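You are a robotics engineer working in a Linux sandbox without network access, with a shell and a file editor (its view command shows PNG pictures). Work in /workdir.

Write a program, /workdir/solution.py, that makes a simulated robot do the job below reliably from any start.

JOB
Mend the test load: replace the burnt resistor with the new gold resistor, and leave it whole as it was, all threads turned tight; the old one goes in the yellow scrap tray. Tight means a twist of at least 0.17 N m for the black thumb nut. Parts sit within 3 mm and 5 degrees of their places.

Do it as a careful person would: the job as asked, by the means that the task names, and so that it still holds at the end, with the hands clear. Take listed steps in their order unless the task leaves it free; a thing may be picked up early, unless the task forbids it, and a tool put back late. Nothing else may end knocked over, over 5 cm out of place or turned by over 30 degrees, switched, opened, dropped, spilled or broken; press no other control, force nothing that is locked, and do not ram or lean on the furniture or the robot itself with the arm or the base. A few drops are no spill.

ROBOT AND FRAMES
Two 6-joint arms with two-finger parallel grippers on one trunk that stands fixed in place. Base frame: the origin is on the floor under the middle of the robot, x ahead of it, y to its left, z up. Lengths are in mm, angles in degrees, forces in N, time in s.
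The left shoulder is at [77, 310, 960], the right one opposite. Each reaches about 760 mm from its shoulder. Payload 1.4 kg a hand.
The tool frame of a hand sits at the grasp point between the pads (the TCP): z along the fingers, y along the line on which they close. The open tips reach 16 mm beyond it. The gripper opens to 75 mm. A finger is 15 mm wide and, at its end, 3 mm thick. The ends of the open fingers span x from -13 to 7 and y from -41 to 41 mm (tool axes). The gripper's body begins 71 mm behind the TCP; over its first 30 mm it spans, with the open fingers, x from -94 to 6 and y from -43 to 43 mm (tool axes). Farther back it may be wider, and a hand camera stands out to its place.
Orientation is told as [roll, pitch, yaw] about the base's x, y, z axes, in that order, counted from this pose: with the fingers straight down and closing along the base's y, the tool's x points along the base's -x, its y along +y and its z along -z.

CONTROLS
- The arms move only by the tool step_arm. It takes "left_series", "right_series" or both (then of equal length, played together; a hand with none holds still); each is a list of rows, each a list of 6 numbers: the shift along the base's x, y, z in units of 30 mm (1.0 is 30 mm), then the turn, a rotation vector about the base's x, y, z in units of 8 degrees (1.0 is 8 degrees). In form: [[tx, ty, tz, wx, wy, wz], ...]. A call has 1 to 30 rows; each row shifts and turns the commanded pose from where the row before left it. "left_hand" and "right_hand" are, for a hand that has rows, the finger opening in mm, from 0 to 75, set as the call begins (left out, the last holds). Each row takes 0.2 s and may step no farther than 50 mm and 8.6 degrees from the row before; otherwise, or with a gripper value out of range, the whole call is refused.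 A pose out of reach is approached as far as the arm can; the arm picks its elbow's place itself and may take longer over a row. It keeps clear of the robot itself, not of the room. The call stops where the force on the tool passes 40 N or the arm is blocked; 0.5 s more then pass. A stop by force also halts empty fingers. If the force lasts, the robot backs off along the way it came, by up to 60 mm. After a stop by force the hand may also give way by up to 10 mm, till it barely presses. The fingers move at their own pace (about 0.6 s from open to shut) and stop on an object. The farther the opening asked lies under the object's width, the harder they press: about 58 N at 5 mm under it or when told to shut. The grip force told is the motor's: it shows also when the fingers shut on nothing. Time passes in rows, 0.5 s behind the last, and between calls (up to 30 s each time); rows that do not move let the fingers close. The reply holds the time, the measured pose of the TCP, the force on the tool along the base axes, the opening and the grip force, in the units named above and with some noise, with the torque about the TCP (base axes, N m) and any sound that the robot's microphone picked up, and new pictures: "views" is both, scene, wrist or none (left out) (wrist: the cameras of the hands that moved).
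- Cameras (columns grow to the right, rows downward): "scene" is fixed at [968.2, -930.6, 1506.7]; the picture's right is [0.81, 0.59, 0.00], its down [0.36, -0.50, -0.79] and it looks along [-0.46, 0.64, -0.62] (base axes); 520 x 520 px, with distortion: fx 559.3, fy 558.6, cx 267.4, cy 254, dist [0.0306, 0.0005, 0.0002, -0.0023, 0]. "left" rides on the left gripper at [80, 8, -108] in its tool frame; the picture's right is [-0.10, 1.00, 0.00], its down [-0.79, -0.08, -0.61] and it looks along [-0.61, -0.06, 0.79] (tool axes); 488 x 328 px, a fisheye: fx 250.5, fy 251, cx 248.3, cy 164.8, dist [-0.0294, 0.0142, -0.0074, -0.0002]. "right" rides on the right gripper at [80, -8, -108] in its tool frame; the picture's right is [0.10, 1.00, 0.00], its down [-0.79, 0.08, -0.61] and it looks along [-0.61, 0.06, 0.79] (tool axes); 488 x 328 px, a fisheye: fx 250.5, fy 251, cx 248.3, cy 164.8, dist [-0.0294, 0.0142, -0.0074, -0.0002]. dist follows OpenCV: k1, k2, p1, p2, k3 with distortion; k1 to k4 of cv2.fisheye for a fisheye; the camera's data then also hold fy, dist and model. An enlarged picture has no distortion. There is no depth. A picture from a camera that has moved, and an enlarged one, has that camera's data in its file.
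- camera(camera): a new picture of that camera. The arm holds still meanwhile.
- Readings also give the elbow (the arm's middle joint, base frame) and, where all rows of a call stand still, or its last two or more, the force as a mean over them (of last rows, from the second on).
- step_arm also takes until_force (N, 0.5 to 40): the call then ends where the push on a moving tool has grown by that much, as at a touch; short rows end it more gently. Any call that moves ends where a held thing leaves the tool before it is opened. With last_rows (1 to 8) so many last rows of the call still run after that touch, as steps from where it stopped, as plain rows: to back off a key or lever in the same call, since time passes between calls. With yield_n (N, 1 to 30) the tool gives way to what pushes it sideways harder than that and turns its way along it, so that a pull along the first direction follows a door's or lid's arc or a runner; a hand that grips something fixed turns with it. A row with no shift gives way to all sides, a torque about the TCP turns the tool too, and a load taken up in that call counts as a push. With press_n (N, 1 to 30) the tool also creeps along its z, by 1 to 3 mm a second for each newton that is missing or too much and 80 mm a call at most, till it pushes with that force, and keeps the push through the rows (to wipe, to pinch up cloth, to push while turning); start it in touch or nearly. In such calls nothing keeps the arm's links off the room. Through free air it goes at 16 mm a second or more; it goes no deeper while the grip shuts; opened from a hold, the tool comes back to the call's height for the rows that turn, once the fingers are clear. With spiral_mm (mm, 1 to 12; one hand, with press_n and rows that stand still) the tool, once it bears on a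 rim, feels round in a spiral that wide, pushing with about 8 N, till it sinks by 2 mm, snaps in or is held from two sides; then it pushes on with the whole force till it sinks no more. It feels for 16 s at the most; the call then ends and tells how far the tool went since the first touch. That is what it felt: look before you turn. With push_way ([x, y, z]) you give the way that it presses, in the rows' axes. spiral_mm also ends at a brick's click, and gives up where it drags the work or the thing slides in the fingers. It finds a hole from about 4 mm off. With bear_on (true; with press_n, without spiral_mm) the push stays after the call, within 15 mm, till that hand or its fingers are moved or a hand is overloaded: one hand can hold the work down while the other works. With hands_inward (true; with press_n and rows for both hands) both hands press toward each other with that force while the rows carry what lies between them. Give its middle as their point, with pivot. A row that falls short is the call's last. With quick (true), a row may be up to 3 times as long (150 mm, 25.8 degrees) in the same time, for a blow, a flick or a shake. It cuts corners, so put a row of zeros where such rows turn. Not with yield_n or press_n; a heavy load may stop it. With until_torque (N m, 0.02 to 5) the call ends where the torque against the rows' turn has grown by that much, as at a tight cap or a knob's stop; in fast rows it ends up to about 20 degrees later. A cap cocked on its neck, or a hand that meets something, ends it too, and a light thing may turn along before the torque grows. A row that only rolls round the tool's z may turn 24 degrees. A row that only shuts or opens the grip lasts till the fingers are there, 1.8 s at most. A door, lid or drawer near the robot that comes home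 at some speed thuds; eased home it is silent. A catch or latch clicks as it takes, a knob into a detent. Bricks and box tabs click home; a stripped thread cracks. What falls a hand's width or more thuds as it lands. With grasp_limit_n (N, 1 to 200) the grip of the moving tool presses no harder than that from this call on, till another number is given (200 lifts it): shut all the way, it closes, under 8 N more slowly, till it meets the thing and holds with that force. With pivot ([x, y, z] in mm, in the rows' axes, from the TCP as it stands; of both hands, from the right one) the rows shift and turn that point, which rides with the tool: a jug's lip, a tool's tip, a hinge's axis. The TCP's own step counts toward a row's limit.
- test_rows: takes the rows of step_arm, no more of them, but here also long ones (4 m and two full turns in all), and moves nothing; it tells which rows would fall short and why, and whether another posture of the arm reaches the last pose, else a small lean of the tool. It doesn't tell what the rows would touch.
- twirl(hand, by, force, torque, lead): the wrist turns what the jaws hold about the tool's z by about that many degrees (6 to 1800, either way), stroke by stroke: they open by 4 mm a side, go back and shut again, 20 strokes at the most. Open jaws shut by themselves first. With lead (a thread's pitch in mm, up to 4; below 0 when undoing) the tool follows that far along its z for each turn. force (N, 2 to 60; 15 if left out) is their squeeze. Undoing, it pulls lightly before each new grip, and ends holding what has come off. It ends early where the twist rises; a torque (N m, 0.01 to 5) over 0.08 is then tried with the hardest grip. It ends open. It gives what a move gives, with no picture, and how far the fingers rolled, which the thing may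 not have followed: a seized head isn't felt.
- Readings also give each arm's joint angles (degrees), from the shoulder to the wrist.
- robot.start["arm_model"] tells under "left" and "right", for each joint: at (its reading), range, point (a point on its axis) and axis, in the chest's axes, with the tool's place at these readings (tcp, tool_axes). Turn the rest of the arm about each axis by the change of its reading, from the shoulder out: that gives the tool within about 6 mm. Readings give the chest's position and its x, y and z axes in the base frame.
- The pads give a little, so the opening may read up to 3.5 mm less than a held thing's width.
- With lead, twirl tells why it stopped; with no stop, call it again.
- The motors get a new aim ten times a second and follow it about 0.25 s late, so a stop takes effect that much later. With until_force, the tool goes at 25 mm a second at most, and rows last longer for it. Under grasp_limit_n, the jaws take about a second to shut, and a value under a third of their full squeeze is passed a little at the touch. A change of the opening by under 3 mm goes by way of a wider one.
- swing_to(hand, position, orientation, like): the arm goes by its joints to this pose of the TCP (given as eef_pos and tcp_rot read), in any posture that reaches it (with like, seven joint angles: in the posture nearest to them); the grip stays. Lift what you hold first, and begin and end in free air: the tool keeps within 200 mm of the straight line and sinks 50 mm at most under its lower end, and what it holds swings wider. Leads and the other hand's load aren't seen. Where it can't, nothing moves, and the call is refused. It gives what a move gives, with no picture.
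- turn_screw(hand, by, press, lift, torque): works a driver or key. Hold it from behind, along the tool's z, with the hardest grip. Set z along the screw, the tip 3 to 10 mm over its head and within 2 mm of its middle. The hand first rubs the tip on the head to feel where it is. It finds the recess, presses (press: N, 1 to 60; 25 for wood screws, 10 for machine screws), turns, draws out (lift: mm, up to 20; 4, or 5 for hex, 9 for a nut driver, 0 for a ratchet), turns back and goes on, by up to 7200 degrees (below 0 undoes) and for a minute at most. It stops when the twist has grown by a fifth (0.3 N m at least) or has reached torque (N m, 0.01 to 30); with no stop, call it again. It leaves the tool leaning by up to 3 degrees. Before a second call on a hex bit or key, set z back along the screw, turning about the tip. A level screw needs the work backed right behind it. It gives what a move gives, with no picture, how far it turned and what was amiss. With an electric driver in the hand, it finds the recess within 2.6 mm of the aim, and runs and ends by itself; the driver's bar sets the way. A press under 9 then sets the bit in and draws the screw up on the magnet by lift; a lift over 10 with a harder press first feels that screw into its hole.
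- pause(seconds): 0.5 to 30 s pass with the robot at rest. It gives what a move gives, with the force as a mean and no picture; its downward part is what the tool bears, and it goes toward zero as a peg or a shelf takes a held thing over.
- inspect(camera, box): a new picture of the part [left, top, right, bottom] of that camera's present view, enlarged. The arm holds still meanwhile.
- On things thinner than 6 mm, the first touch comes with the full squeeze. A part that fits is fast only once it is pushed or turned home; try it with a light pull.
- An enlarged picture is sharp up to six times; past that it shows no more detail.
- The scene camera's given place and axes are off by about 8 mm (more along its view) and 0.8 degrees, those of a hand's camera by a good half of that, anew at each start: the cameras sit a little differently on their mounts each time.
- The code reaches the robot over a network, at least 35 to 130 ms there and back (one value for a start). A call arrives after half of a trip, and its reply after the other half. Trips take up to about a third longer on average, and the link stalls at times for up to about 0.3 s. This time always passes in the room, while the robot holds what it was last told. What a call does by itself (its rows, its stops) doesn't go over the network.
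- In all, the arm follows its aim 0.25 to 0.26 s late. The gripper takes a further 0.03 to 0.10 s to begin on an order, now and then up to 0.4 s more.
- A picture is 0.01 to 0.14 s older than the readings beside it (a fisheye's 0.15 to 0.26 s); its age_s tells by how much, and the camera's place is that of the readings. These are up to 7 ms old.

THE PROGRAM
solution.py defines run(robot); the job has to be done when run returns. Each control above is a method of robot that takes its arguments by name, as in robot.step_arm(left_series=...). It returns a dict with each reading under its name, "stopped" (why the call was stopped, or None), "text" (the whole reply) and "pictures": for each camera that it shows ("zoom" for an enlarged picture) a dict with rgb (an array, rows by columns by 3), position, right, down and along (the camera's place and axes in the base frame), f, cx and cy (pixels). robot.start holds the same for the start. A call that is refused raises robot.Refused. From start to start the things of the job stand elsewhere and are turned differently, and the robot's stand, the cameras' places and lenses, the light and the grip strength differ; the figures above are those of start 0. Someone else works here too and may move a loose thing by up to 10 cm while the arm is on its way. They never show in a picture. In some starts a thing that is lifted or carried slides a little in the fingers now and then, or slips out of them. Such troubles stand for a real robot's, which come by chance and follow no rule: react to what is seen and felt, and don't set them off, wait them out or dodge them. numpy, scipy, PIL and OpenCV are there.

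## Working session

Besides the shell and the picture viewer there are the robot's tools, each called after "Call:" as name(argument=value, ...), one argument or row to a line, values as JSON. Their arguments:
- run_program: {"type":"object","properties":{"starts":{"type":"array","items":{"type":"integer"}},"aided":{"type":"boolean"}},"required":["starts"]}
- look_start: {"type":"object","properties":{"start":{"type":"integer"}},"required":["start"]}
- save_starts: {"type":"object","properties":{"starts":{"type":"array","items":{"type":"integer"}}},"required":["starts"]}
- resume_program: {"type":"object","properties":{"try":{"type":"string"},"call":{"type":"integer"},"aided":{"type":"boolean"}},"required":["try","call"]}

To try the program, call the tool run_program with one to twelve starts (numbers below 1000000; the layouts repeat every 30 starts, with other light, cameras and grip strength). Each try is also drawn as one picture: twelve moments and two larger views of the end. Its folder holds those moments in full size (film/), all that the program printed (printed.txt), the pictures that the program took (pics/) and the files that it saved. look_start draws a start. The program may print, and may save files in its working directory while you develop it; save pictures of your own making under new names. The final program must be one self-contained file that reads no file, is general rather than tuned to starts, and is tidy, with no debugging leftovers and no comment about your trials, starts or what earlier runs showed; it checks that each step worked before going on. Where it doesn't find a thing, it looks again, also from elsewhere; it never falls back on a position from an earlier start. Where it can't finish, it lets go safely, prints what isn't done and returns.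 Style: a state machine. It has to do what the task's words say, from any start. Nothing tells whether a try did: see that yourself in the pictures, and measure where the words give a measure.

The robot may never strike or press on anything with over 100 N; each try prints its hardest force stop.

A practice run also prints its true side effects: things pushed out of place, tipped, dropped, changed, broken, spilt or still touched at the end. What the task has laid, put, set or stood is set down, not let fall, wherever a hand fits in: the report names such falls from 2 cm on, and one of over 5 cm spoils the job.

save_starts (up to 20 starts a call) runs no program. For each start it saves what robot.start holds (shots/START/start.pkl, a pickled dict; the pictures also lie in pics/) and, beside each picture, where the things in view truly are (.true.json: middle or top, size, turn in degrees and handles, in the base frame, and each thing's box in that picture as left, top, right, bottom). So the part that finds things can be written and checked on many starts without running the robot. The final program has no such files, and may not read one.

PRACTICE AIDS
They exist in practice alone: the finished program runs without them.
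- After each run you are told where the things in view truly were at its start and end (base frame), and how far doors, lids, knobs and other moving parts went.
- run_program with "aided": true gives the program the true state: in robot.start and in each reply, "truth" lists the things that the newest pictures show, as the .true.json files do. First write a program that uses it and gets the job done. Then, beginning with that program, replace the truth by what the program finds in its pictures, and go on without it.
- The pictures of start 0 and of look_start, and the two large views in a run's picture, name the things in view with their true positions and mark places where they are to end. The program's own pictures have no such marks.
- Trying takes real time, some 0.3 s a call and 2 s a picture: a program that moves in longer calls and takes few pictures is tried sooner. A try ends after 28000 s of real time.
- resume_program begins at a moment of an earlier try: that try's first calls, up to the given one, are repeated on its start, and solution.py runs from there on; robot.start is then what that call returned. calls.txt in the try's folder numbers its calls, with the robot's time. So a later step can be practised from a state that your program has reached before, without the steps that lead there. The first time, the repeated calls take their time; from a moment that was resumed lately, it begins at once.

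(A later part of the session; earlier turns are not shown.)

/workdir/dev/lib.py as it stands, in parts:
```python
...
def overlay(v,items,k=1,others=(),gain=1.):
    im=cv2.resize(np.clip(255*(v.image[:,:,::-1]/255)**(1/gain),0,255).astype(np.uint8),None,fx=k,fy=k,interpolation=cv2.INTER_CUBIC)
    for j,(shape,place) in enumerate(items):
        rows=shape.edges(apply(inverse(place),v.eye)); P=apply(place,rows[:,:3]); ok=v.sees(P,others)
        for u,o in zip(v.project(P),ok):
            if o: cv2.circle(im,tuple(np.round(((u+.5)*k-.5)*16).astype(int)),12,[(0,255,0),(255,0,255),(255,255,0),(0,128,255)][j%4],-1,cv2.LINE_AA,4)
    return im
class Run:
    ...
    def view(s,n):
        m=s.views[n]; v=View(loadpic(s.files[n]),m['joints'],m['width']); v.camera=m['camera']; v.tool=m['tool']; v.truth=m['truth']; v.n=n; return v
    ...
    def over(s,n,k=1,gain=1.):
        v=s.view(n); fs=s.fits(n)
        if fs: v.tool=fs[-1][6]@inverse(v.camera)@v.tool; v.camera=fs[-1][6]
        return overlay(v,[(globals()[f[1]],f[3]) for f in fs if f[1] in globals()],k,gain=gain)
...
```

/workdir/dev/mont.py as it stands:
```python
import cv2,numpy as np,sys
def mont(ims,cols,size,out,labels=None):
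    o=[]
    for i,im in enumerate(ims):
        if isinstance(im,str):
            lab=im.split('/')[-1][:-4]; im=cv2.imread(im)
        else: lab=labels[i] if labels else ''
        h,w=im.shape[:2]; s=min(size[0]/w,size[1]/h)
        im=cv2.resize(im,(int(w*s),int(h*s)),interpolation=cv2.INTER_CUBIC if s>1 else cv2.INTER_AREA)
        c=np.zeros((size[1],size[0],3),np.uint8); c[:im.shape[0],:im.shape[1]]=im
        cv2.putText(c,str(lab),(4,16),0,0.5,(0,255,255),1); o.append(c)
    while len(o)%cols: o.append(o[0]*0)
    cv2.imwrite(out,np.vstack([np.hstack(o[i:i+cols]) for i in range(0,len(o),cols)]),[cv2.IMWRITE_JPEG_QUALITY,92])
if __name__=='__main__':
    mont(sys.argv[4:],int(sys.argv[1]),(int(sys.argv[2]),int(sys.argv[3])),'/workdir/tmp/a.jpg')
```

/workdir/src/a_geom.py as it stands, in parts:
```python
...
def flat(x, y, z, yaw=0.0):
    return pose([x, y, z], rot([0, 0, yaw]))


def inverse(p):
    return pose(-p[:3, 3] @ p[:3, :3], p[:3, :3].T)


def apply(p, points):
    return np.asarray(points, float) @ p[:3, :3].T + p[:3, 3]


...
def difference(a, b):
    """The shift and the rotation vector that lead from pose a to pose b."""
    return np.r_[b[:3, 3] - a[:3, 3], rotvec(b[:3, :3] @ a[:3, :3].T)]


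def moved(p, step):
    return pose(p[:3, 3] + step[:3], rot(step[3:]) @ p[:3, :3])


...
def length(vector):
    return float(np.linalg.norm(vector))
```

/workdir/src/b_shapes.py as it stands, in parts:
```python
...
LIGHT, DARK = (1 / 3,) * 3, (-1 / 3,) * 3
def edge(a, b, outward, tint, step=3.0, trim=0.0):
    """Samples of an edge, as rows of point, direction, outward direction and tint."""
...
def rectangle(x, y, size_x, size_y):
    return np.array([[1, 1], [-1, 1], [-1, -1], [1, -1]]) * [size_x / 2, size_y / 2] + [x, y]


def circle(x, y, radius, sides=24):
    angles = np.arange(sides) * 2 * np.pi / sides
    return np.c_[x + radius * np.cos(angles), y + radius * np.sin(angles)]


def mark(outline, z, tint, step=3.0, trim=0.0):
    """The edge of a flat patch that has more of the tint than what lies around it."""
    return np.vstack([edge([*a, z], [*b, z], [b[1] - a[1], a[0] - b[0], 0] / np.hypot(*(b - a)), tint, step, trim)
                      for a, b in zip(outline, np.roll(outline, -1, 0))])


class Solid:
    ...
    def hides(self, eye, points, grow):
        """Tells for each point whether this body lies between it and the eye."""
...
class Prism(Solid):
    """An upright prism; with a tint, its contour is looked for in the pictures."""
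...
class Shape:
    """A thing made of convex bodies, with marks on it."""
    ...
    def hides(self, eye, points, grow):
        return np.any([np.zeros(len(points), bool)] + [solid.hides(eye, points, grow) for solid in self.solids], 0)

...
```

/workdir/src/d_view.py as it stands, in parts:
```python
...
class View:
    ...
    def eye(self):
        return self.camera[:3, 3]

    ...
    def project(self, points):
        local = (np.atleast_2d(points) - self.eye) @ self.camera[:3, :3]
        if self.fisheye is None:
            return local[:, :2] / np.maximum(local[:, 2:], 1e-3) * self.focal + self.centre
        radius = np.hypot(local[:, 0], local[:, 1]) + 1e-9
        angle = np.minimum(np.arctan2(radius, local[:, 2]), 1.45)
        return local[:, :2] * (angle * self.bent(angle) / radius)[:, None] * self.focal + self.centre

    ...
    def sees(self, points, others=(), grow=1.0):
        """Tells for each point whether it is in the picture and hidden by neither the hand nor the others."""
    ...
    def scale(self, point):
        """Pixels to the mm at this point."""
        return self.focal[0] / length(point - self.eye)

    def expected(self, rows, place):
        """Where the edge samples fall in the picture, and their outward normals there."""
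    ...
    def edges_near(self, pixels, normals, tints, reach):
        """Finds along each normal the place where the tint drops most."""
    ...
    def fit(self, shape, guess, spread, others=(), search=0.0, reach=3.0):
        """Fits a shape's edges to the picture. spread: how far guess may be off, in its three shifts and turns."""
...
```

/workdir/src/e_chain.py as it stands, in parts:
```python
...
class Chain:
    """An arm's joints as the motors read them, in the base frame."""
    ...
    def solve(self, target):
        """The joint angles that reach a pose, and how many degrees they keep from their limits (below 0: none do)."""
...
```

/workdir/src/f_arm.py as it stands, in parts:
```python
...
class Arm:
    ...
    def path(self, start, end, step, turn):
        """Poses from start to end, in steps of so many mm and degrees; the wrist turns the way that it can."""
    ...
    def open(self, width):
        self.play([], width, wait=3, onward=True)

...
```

```bash
cd /workdir && cat > dev/an15.py <<'E'
import sys; sys.path.insert(0,'/workdir/dev')
from lib import *
R=Run('011_start4')
print(sorted(R.views))
ns=[187,190,193,196,199,204,208,211,217,231,233,236]
ns=[n for n in ns if n in R.views]
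mont([overlay(R.view(n),[],1,gain=1.3) for n in ns],4,(488,488),'tmp/a.jpg',ns)
E
python dev/an15.py
```

```text
[2, 4, 6, 8, 10, 12, 14, 16, 18, 20, 21, 23, 24, 26, 27, 29, 30, 33, 34, 41, 42, 51, 52, 59, 60, 65, 67, 69, 71, 72, 80, 83, 85, 87, 88, 90, 91, 93, 94, 99, 100, 103, 104, 111, 112, 121, 122, 129, 130, 139, 141, 143, 145, 146, 154, 157, 161, 162, 165, 166, 168, 169, 171, 172, 174, 176, 187, 188, 190, 191, 193, 194, 196, 197, 199, 204, 205, 208, 209, 211, 212, 214, 215, 217, 218, 220, 222, 231, 233, 235, 236, 238, 239, 241, 242, 244, 245, 247, 248, 250, 251, 253, 256, 257, 259, 260, 262, 263]
```

View /workdir/tmp/a.jpg

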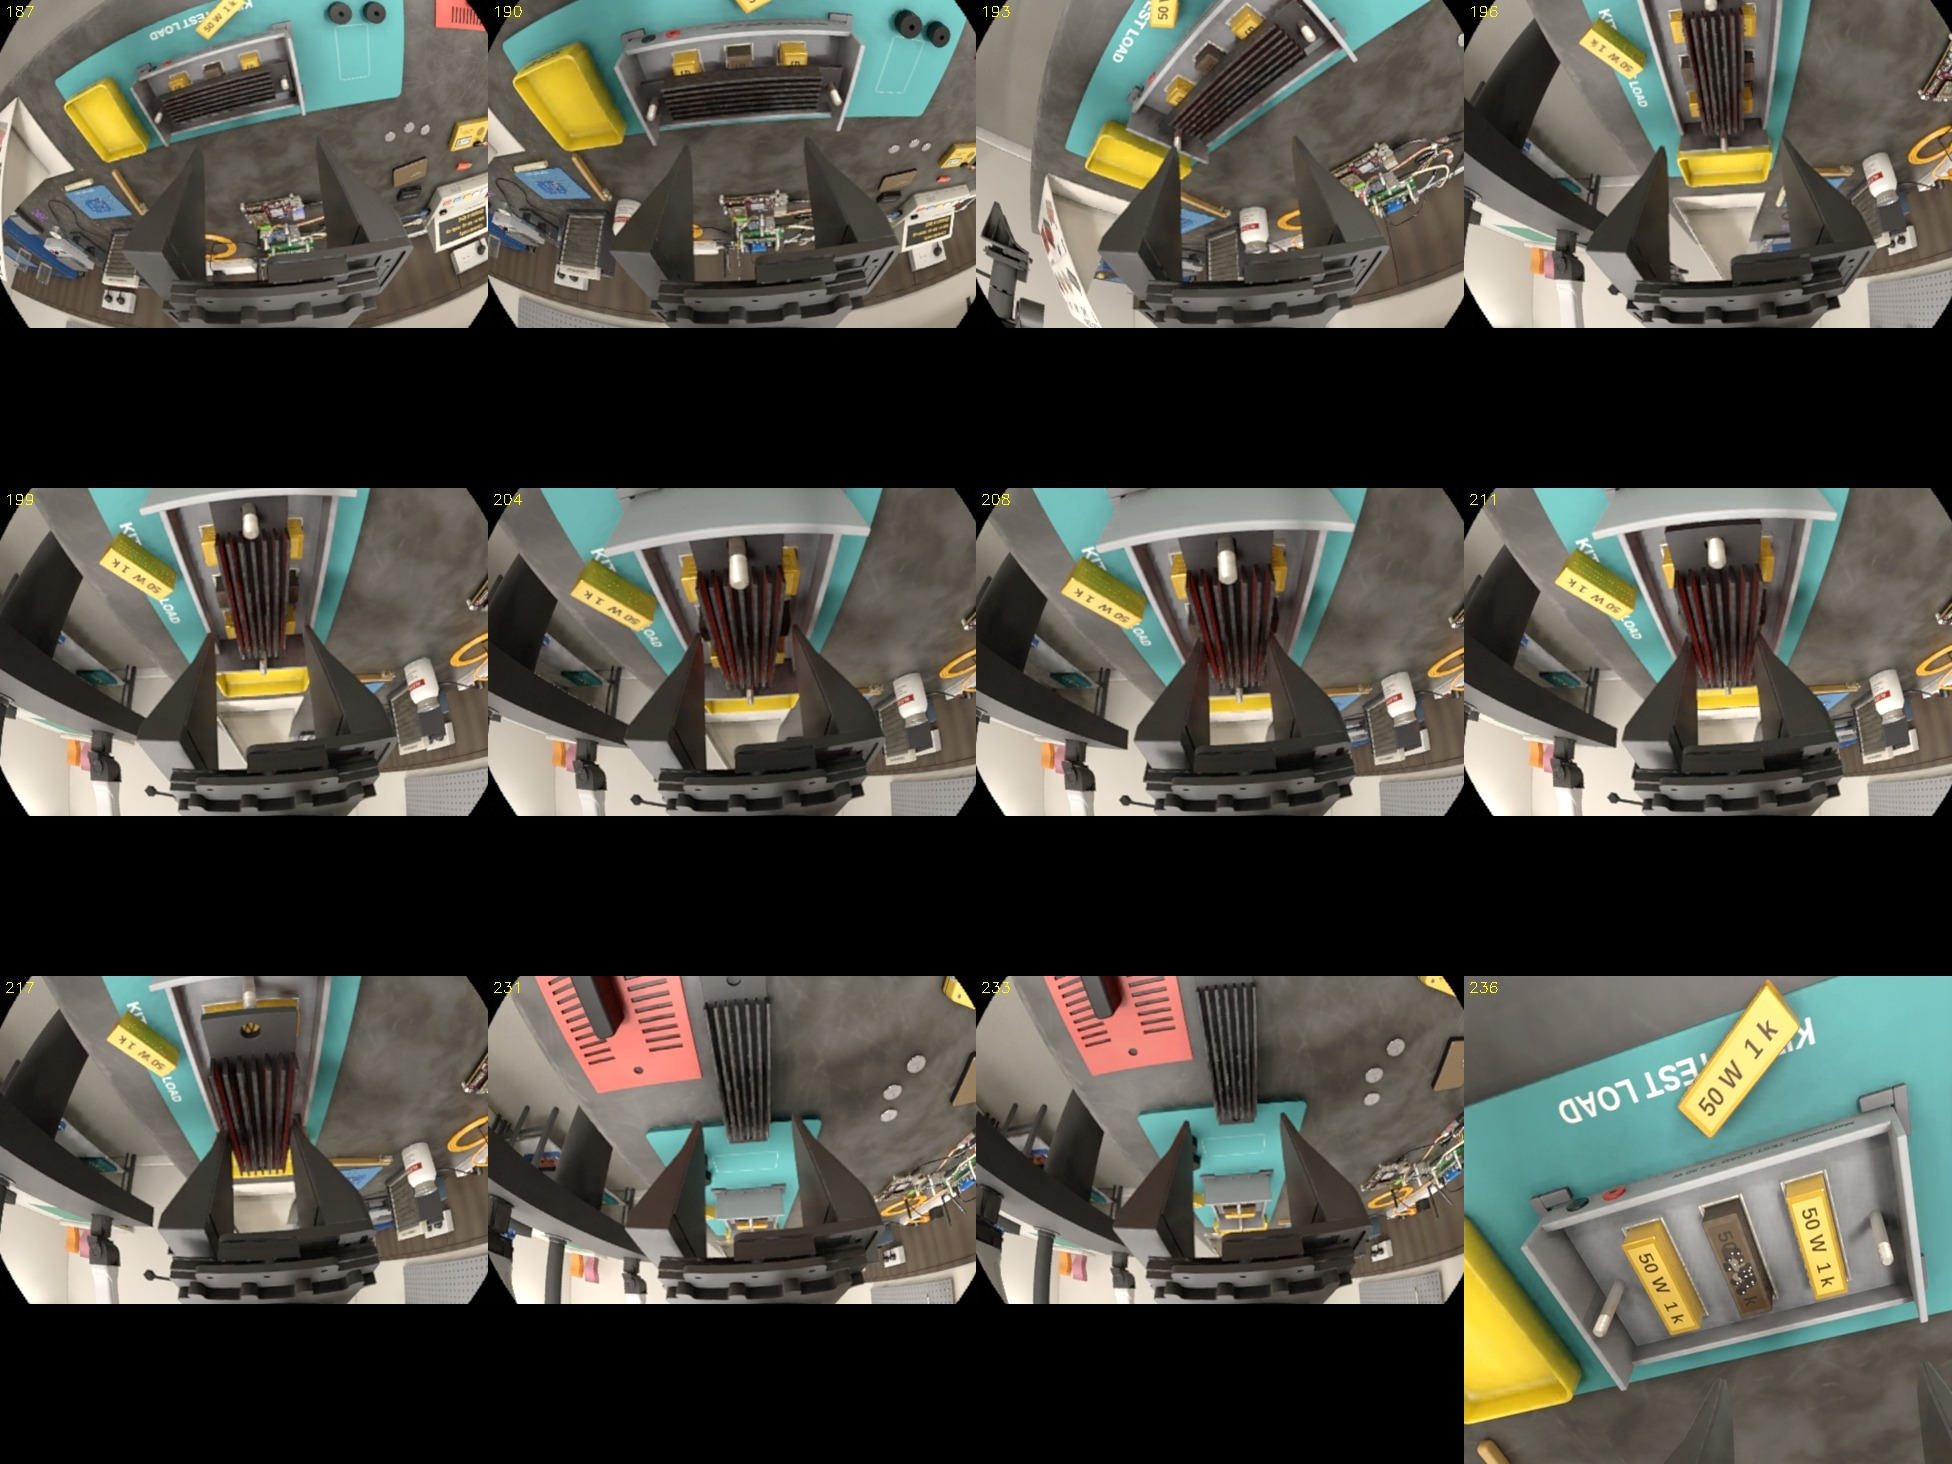

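```bash
cd /workdir && cat > dev/an15.py <<'E'
import sys; sys.path.insert(0,'/workdir/dev')
from lib import *
R=Run(sys.argv[1]); cols=int(sys.argv[2]); sz=int(sys.argv[3]); gain=float(sys.argv[4])
ns=[int(x) for x in sys.argv[5:]]
ns=[n for n in ns if n in R.views]
mont([R.over(n,2 if R.view(n).image.shape[0]<400 else 1,gain=gain) for n in ns],cols,(sz,int(sz*.8)),'tmp/a.jpg',ns)
E
cp dev/an15.py dev/sh.py; python dev/sh.py 011_start4 3 640 1.5 191 197 205 212 215 218 161 168 171
```

```text
(no output)
```

View /workdir/tmp/a.jpg

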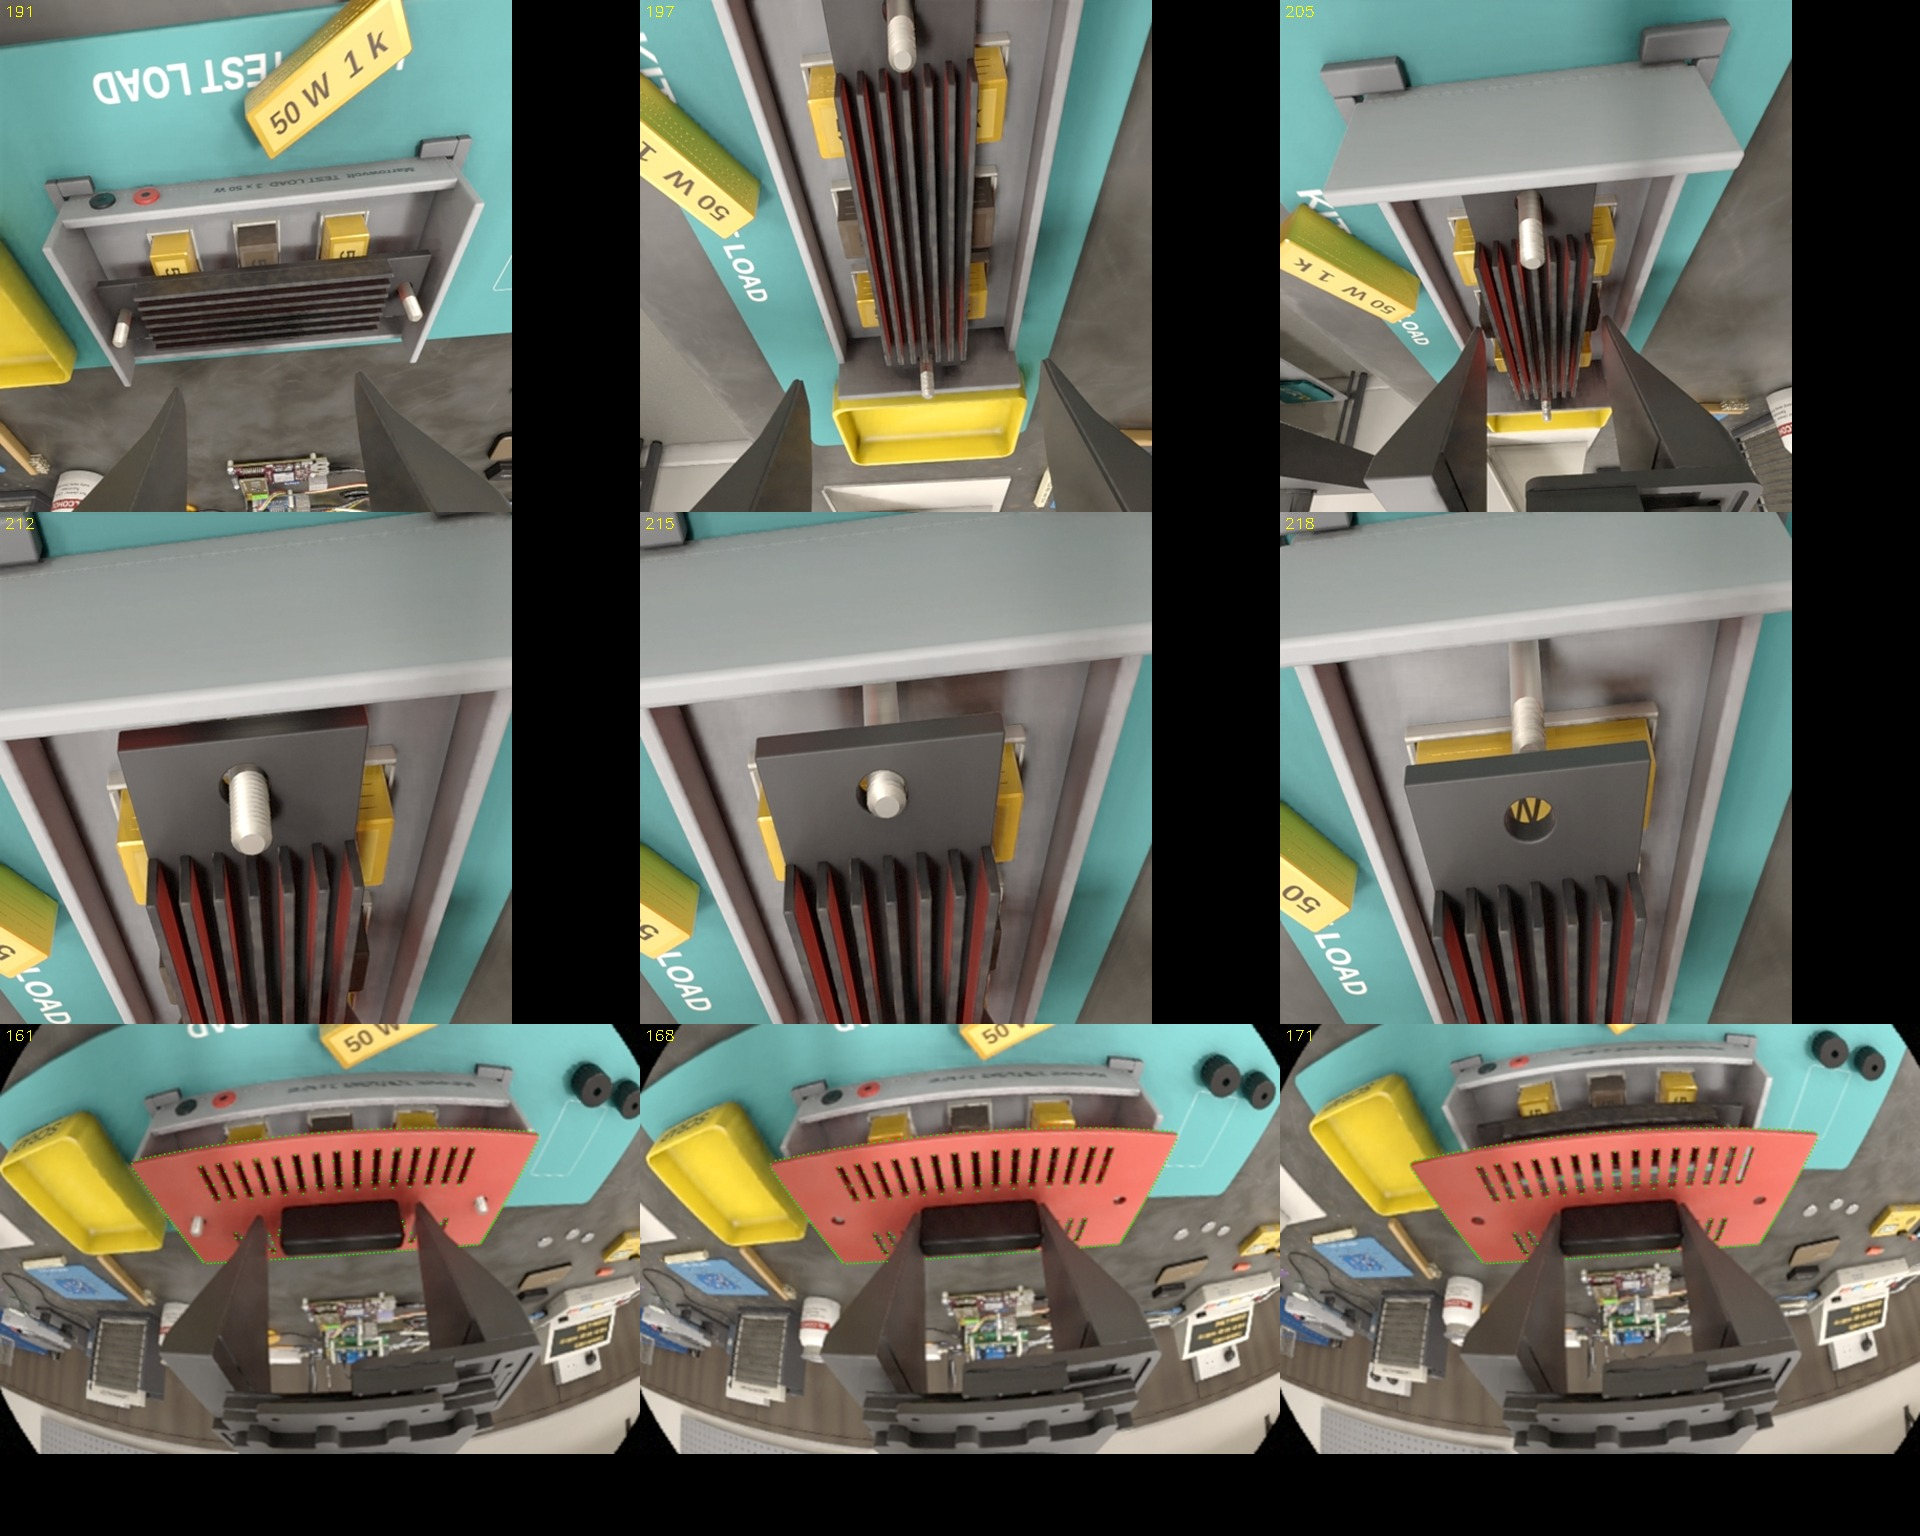

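```bash
cd /workdir && cat > dev/pf.py <<'E'
# generic shape-parameter fit
import sys; sys.path.insert(0,'/workdir/dev')
from lib import *
def sym(a,b,out,tint,step=3,trim=0,mx=(1,-1),my=(1,-1)):
    return np.vstack([edge(np.multiply(a,m),np.multiply(b,m),np.multiply(out,m),tint,step,trim) for m in [(i,j,1) for i in mx for j in my]])
def parfit(V,groups,solids,p,fixed,spread,its=4,first=3,keep=lambda name,rows,eye:np.ones(len(rows),bool)):
    for it in range(its):
        data=[]
        for e in V:
            v,oth,T,T0=e; G=groups(p); S=Shape(solids(p),list(G.values()))
            f=v.fit(S,T,spread,oth,search=first if it==0 else 0,reach=1.5); e[2]=T=f.pose
            rows=np.vstack(list(G.values())); gid=np.concatenate([[i]*len(g) for i,g in enumerate(G.values())]); eye=apply(inverse(T),v.eye)
            ok=~S.hides(eye,rows[:,:3],-.15)&v.sees(apply(T,rows[:,:3]),oth)&np.concatenate([keep(k,g,eye) for k,g in G.items()])
            px,nr=v.expected(rows,T); q,g=v.edges_near(px,nr,rows[:,9:],max(2,(1.2 if it<2 else .7)*v.scale(T[:3,3]))); data.append((ok&g,q,nr,gid,ok))
            if it==its-1: print(v.n,difference(T0,T),round(f.support,2),f.count)
        keys=[k for k in p if k not in fixed]; x0=np.array([p[k] for k in keys],float); n=len(keys)
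        def res(x):
            pp=dict(p,**dict(zip(keys,x))); rows=np.vstack(list(groups(pp).values())); o=[]
            for i,((v,b,T,T0),(ok,q,nr,gid,_)) in enumerate(zip(V,data)):
                TT=moved(T,x[n+6*i:][:6]); o.append((((v.project(apply(TT,rows[:,:3]))-q)*nr).sum(1)/v.scale(T[:3,3]))[ok])
            return np.concatenate(o)
        x=np.r_[x0,np.zeros(6*len(V))]; pr=np.r_[np.full(n,.5),np.tile(1/np.square(spread),len(V))]
        for k in range(2):
            e=res(x); Jm=np.stack([res(x+.02*u)-e for u in np.eye(len(x))],1)/.02; w=1/(1+(e/.25)**2)**2/.04
            x=x-np.linalg.solve(Jm.T@(Jm*w[:,None])+np.diag(pr),Jm.T@(w*e))
        p=dict(p,**dict(zip(keys,x[:n].round(2).tolist())))
        for i,e_ in enumerate(V): e_[2]=moved(e_[2],x[n+6*i:][:6])
    print(p); e=res(x); gid=np.concatenate([d[3][d[0]] for d in data]); tot=np.concatenate([d[3][d[4]] for d in data])
    for i,k in enumerate(groups(p)):
        if (gid==i).any(): print(k,(abs(e[gid==i])<.25).sum(),(gid==i).sum(),(tot==i).sum(),np.percentile(abs(e[gid==i]),[50,80]))
    return p
def seg(a,b,out,tint,n):
    a,b=np.array(a,float),np.array(b,float); return edge(a,b,out,tint,length(b-a)/n)
def symn(a,b,out,tint,n,mx=(1,-1),my=(1,-1)):
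    return np.vstack([seg(np.multiply(a,m),np.multiply(b,m),np.multiply(out,m),tint,n) for m in [(i,j,1) for i in mx for j in my]])
E
cat > dev/an16.py <<'E'
import sys; sys.path.insert(0,'/workdir/dev')
from pf import *
def groups(p):
    G={}; X=np.linspace(-p['fx'],p['fx'],7)
    G['fin']=np.vstack([seg((x+s*p['ft'],-58,p['fz']),(x+s*p['ft'],58,p['fz']),(s,0,0),LIGHT,15) for i,x in enumerate(X) for s in(-1,1) if abs(i-3+s)<4])
    G['finout']=symn((p['fx']+p['ft'],0,p['fz']),(p['fx']+p['ft'],58,p['fz']),(1,0,0),DARK,12)
    G['side']=symn((p['px'],0,p['t']),(p['px'],79,p['t']),(1,0,0),DARK,20)
    G['sidelow']=symn((p['px'],0,0),(p['px'],79,0),(1,0,0),DARK,20)
    G['endlow']=symn((0,p['py'],0),(17,p['py'],0),(0,1,0),DARK,8)
    G['endtop']=symn((0,p['py'],p['t']),(17,p['py'],p['t']),(0,-1,0),DARK,8)
    G['finfoot']=np.vstack([seg((x-.5,s*p['fy'],p['t']),(x+.5,s*p['fy'],p['t']),(0,s,0),DARK,2) for x in X for s in(-1,1)])
    G['finhead']=np.vstack([seg((x-.5,s*p['fy'],p['fz']),(x+.5,s*p['fy'],p['fz']),(0,s,0),LIGHT,2) for x in X for s in(-1,1)])
    G['hole']=np.vstack([mark(circle(0,s*72,p['r']),p['t'],DARK,5) for s in(-1,1)])
    return G
def solids(p): return [Prism(rectangle(0,0,2*p['px'],2*p['py']),0,p['t']),Prism(rectangle(0,0,2*p['fx']+2*p['ft'],2*p['fy']),p['t'],p['fz'])]
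def keep(k,rows,eye):
    f=((eye-rows[:,:3])*rows[:,6:9]).sum(1)>0
    return {'finout':~f,'side':~f,'endtop':~f}.get(k,np.ones(len(rows),bool))
p=dict(fx=17,ft=1,fz=16,px=18,py=80,t=4,fy=60,r=4)
V=[]
walls=[(Shape([Prism(rectangle(0,s*86.5,92,3),8,52) for s in(-1,1)]+[Prism(circle(0,s*72,3),8,63) for s in(-1,1)]),np.eye(4))]
R=Run('011_start4')
for n,h in [(191,0),(194,0),(197,0),(205,0),(209,6),(212,18),(215,28),(218,48)]:
    v=R.view(n); T=flat(0,0,36+h); V.append([v,walls,T,T])
p=parfit(V,groups,solids,p,['fx'],[3,3,3,1,1,1],keep=keep)
mont([overlay(v,[(Shape(solids(p),list(groups(p).values())),T)],2,b,1.5) for v,b,T,_ in [V[i] for i in(0,2,5,7)]],2,(900,900),'tmp/a.jpg')
st=pickle.load(open('shots/4/start.pkl','rb')); print(Chain(st,'left').limits.tolist(), Chain(st,'right').limits.tolist(), Chain(st,'left').points)
E
python dev/an16.py
```

```text
191 [ 1.86  0.9   0.33  0.44 -0.18  0.82] 0.73 272
194 [ 1.41 -0.18  0.35 -0.22 -0.26  0.5 ] 0.64 255
197 [-0.12 -0.09  2.25  0.47 -0.27  0.59] 0.69 199
205 [-1.2  -1.54  0.14 -0.   -0.13  0.47] 0.69 191
209 [-0.82 -0.79 -1.85 -0.39  0.07  0.41] 0.48 55
212 [-1.32 -0.78 -5.01  0.47  0.62  0.19] 0.54 80
215 [ 0.58 -0.8  -0.19  0.12 -0.13  0.5 ] 0.19 27
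218 [-0.06 -0.55 -2.24  1.16  0.73  0.26] 0.27 34
{'fx': 17, 'ft': 0.96, 'fz': 15.53, 'px': 17.9, 'py': 80.34, 't': 3.69, 'fy': 60.21, 'r': 4.06}
fin 691 866 897 [0.11 0.25]
finout 46 109 190 [0.32 0.69]
side 39 55 67 [0.08 0.43]
sidelow 53 61 80 [0.08 0.19]
endlow 17 32 64 [0.1  0.92]
endtop 31 35 64 [0.07 0.13]
finfoot 24 41 85 [0.15 0.78]
finhead 111 124 162 [0.07 0.17]
hole 17 39 90 [0.33 0.56]
[[-148.0, 173.0], [-88.0, 118.0], [2.0, 175.0], [-88.0, 88.0], [2.0, 178.0], [-118.0, 118.0]] [[-148.0, 173.0], [-88.0, 118.0], [2.0, 175.0], [-88.0, 88.0], [2.0, 178.0], [-118.0, 118.0]] [[  59.8  300.   919.2]
 [  78.   291.8  960.1]
 [  97.5  283.1 1223.2]
 [ 323.9  181.7 1268.7]
 [ 360.   165.5 1194.7]
 [ 323.9  181.5 1159.4]]
```

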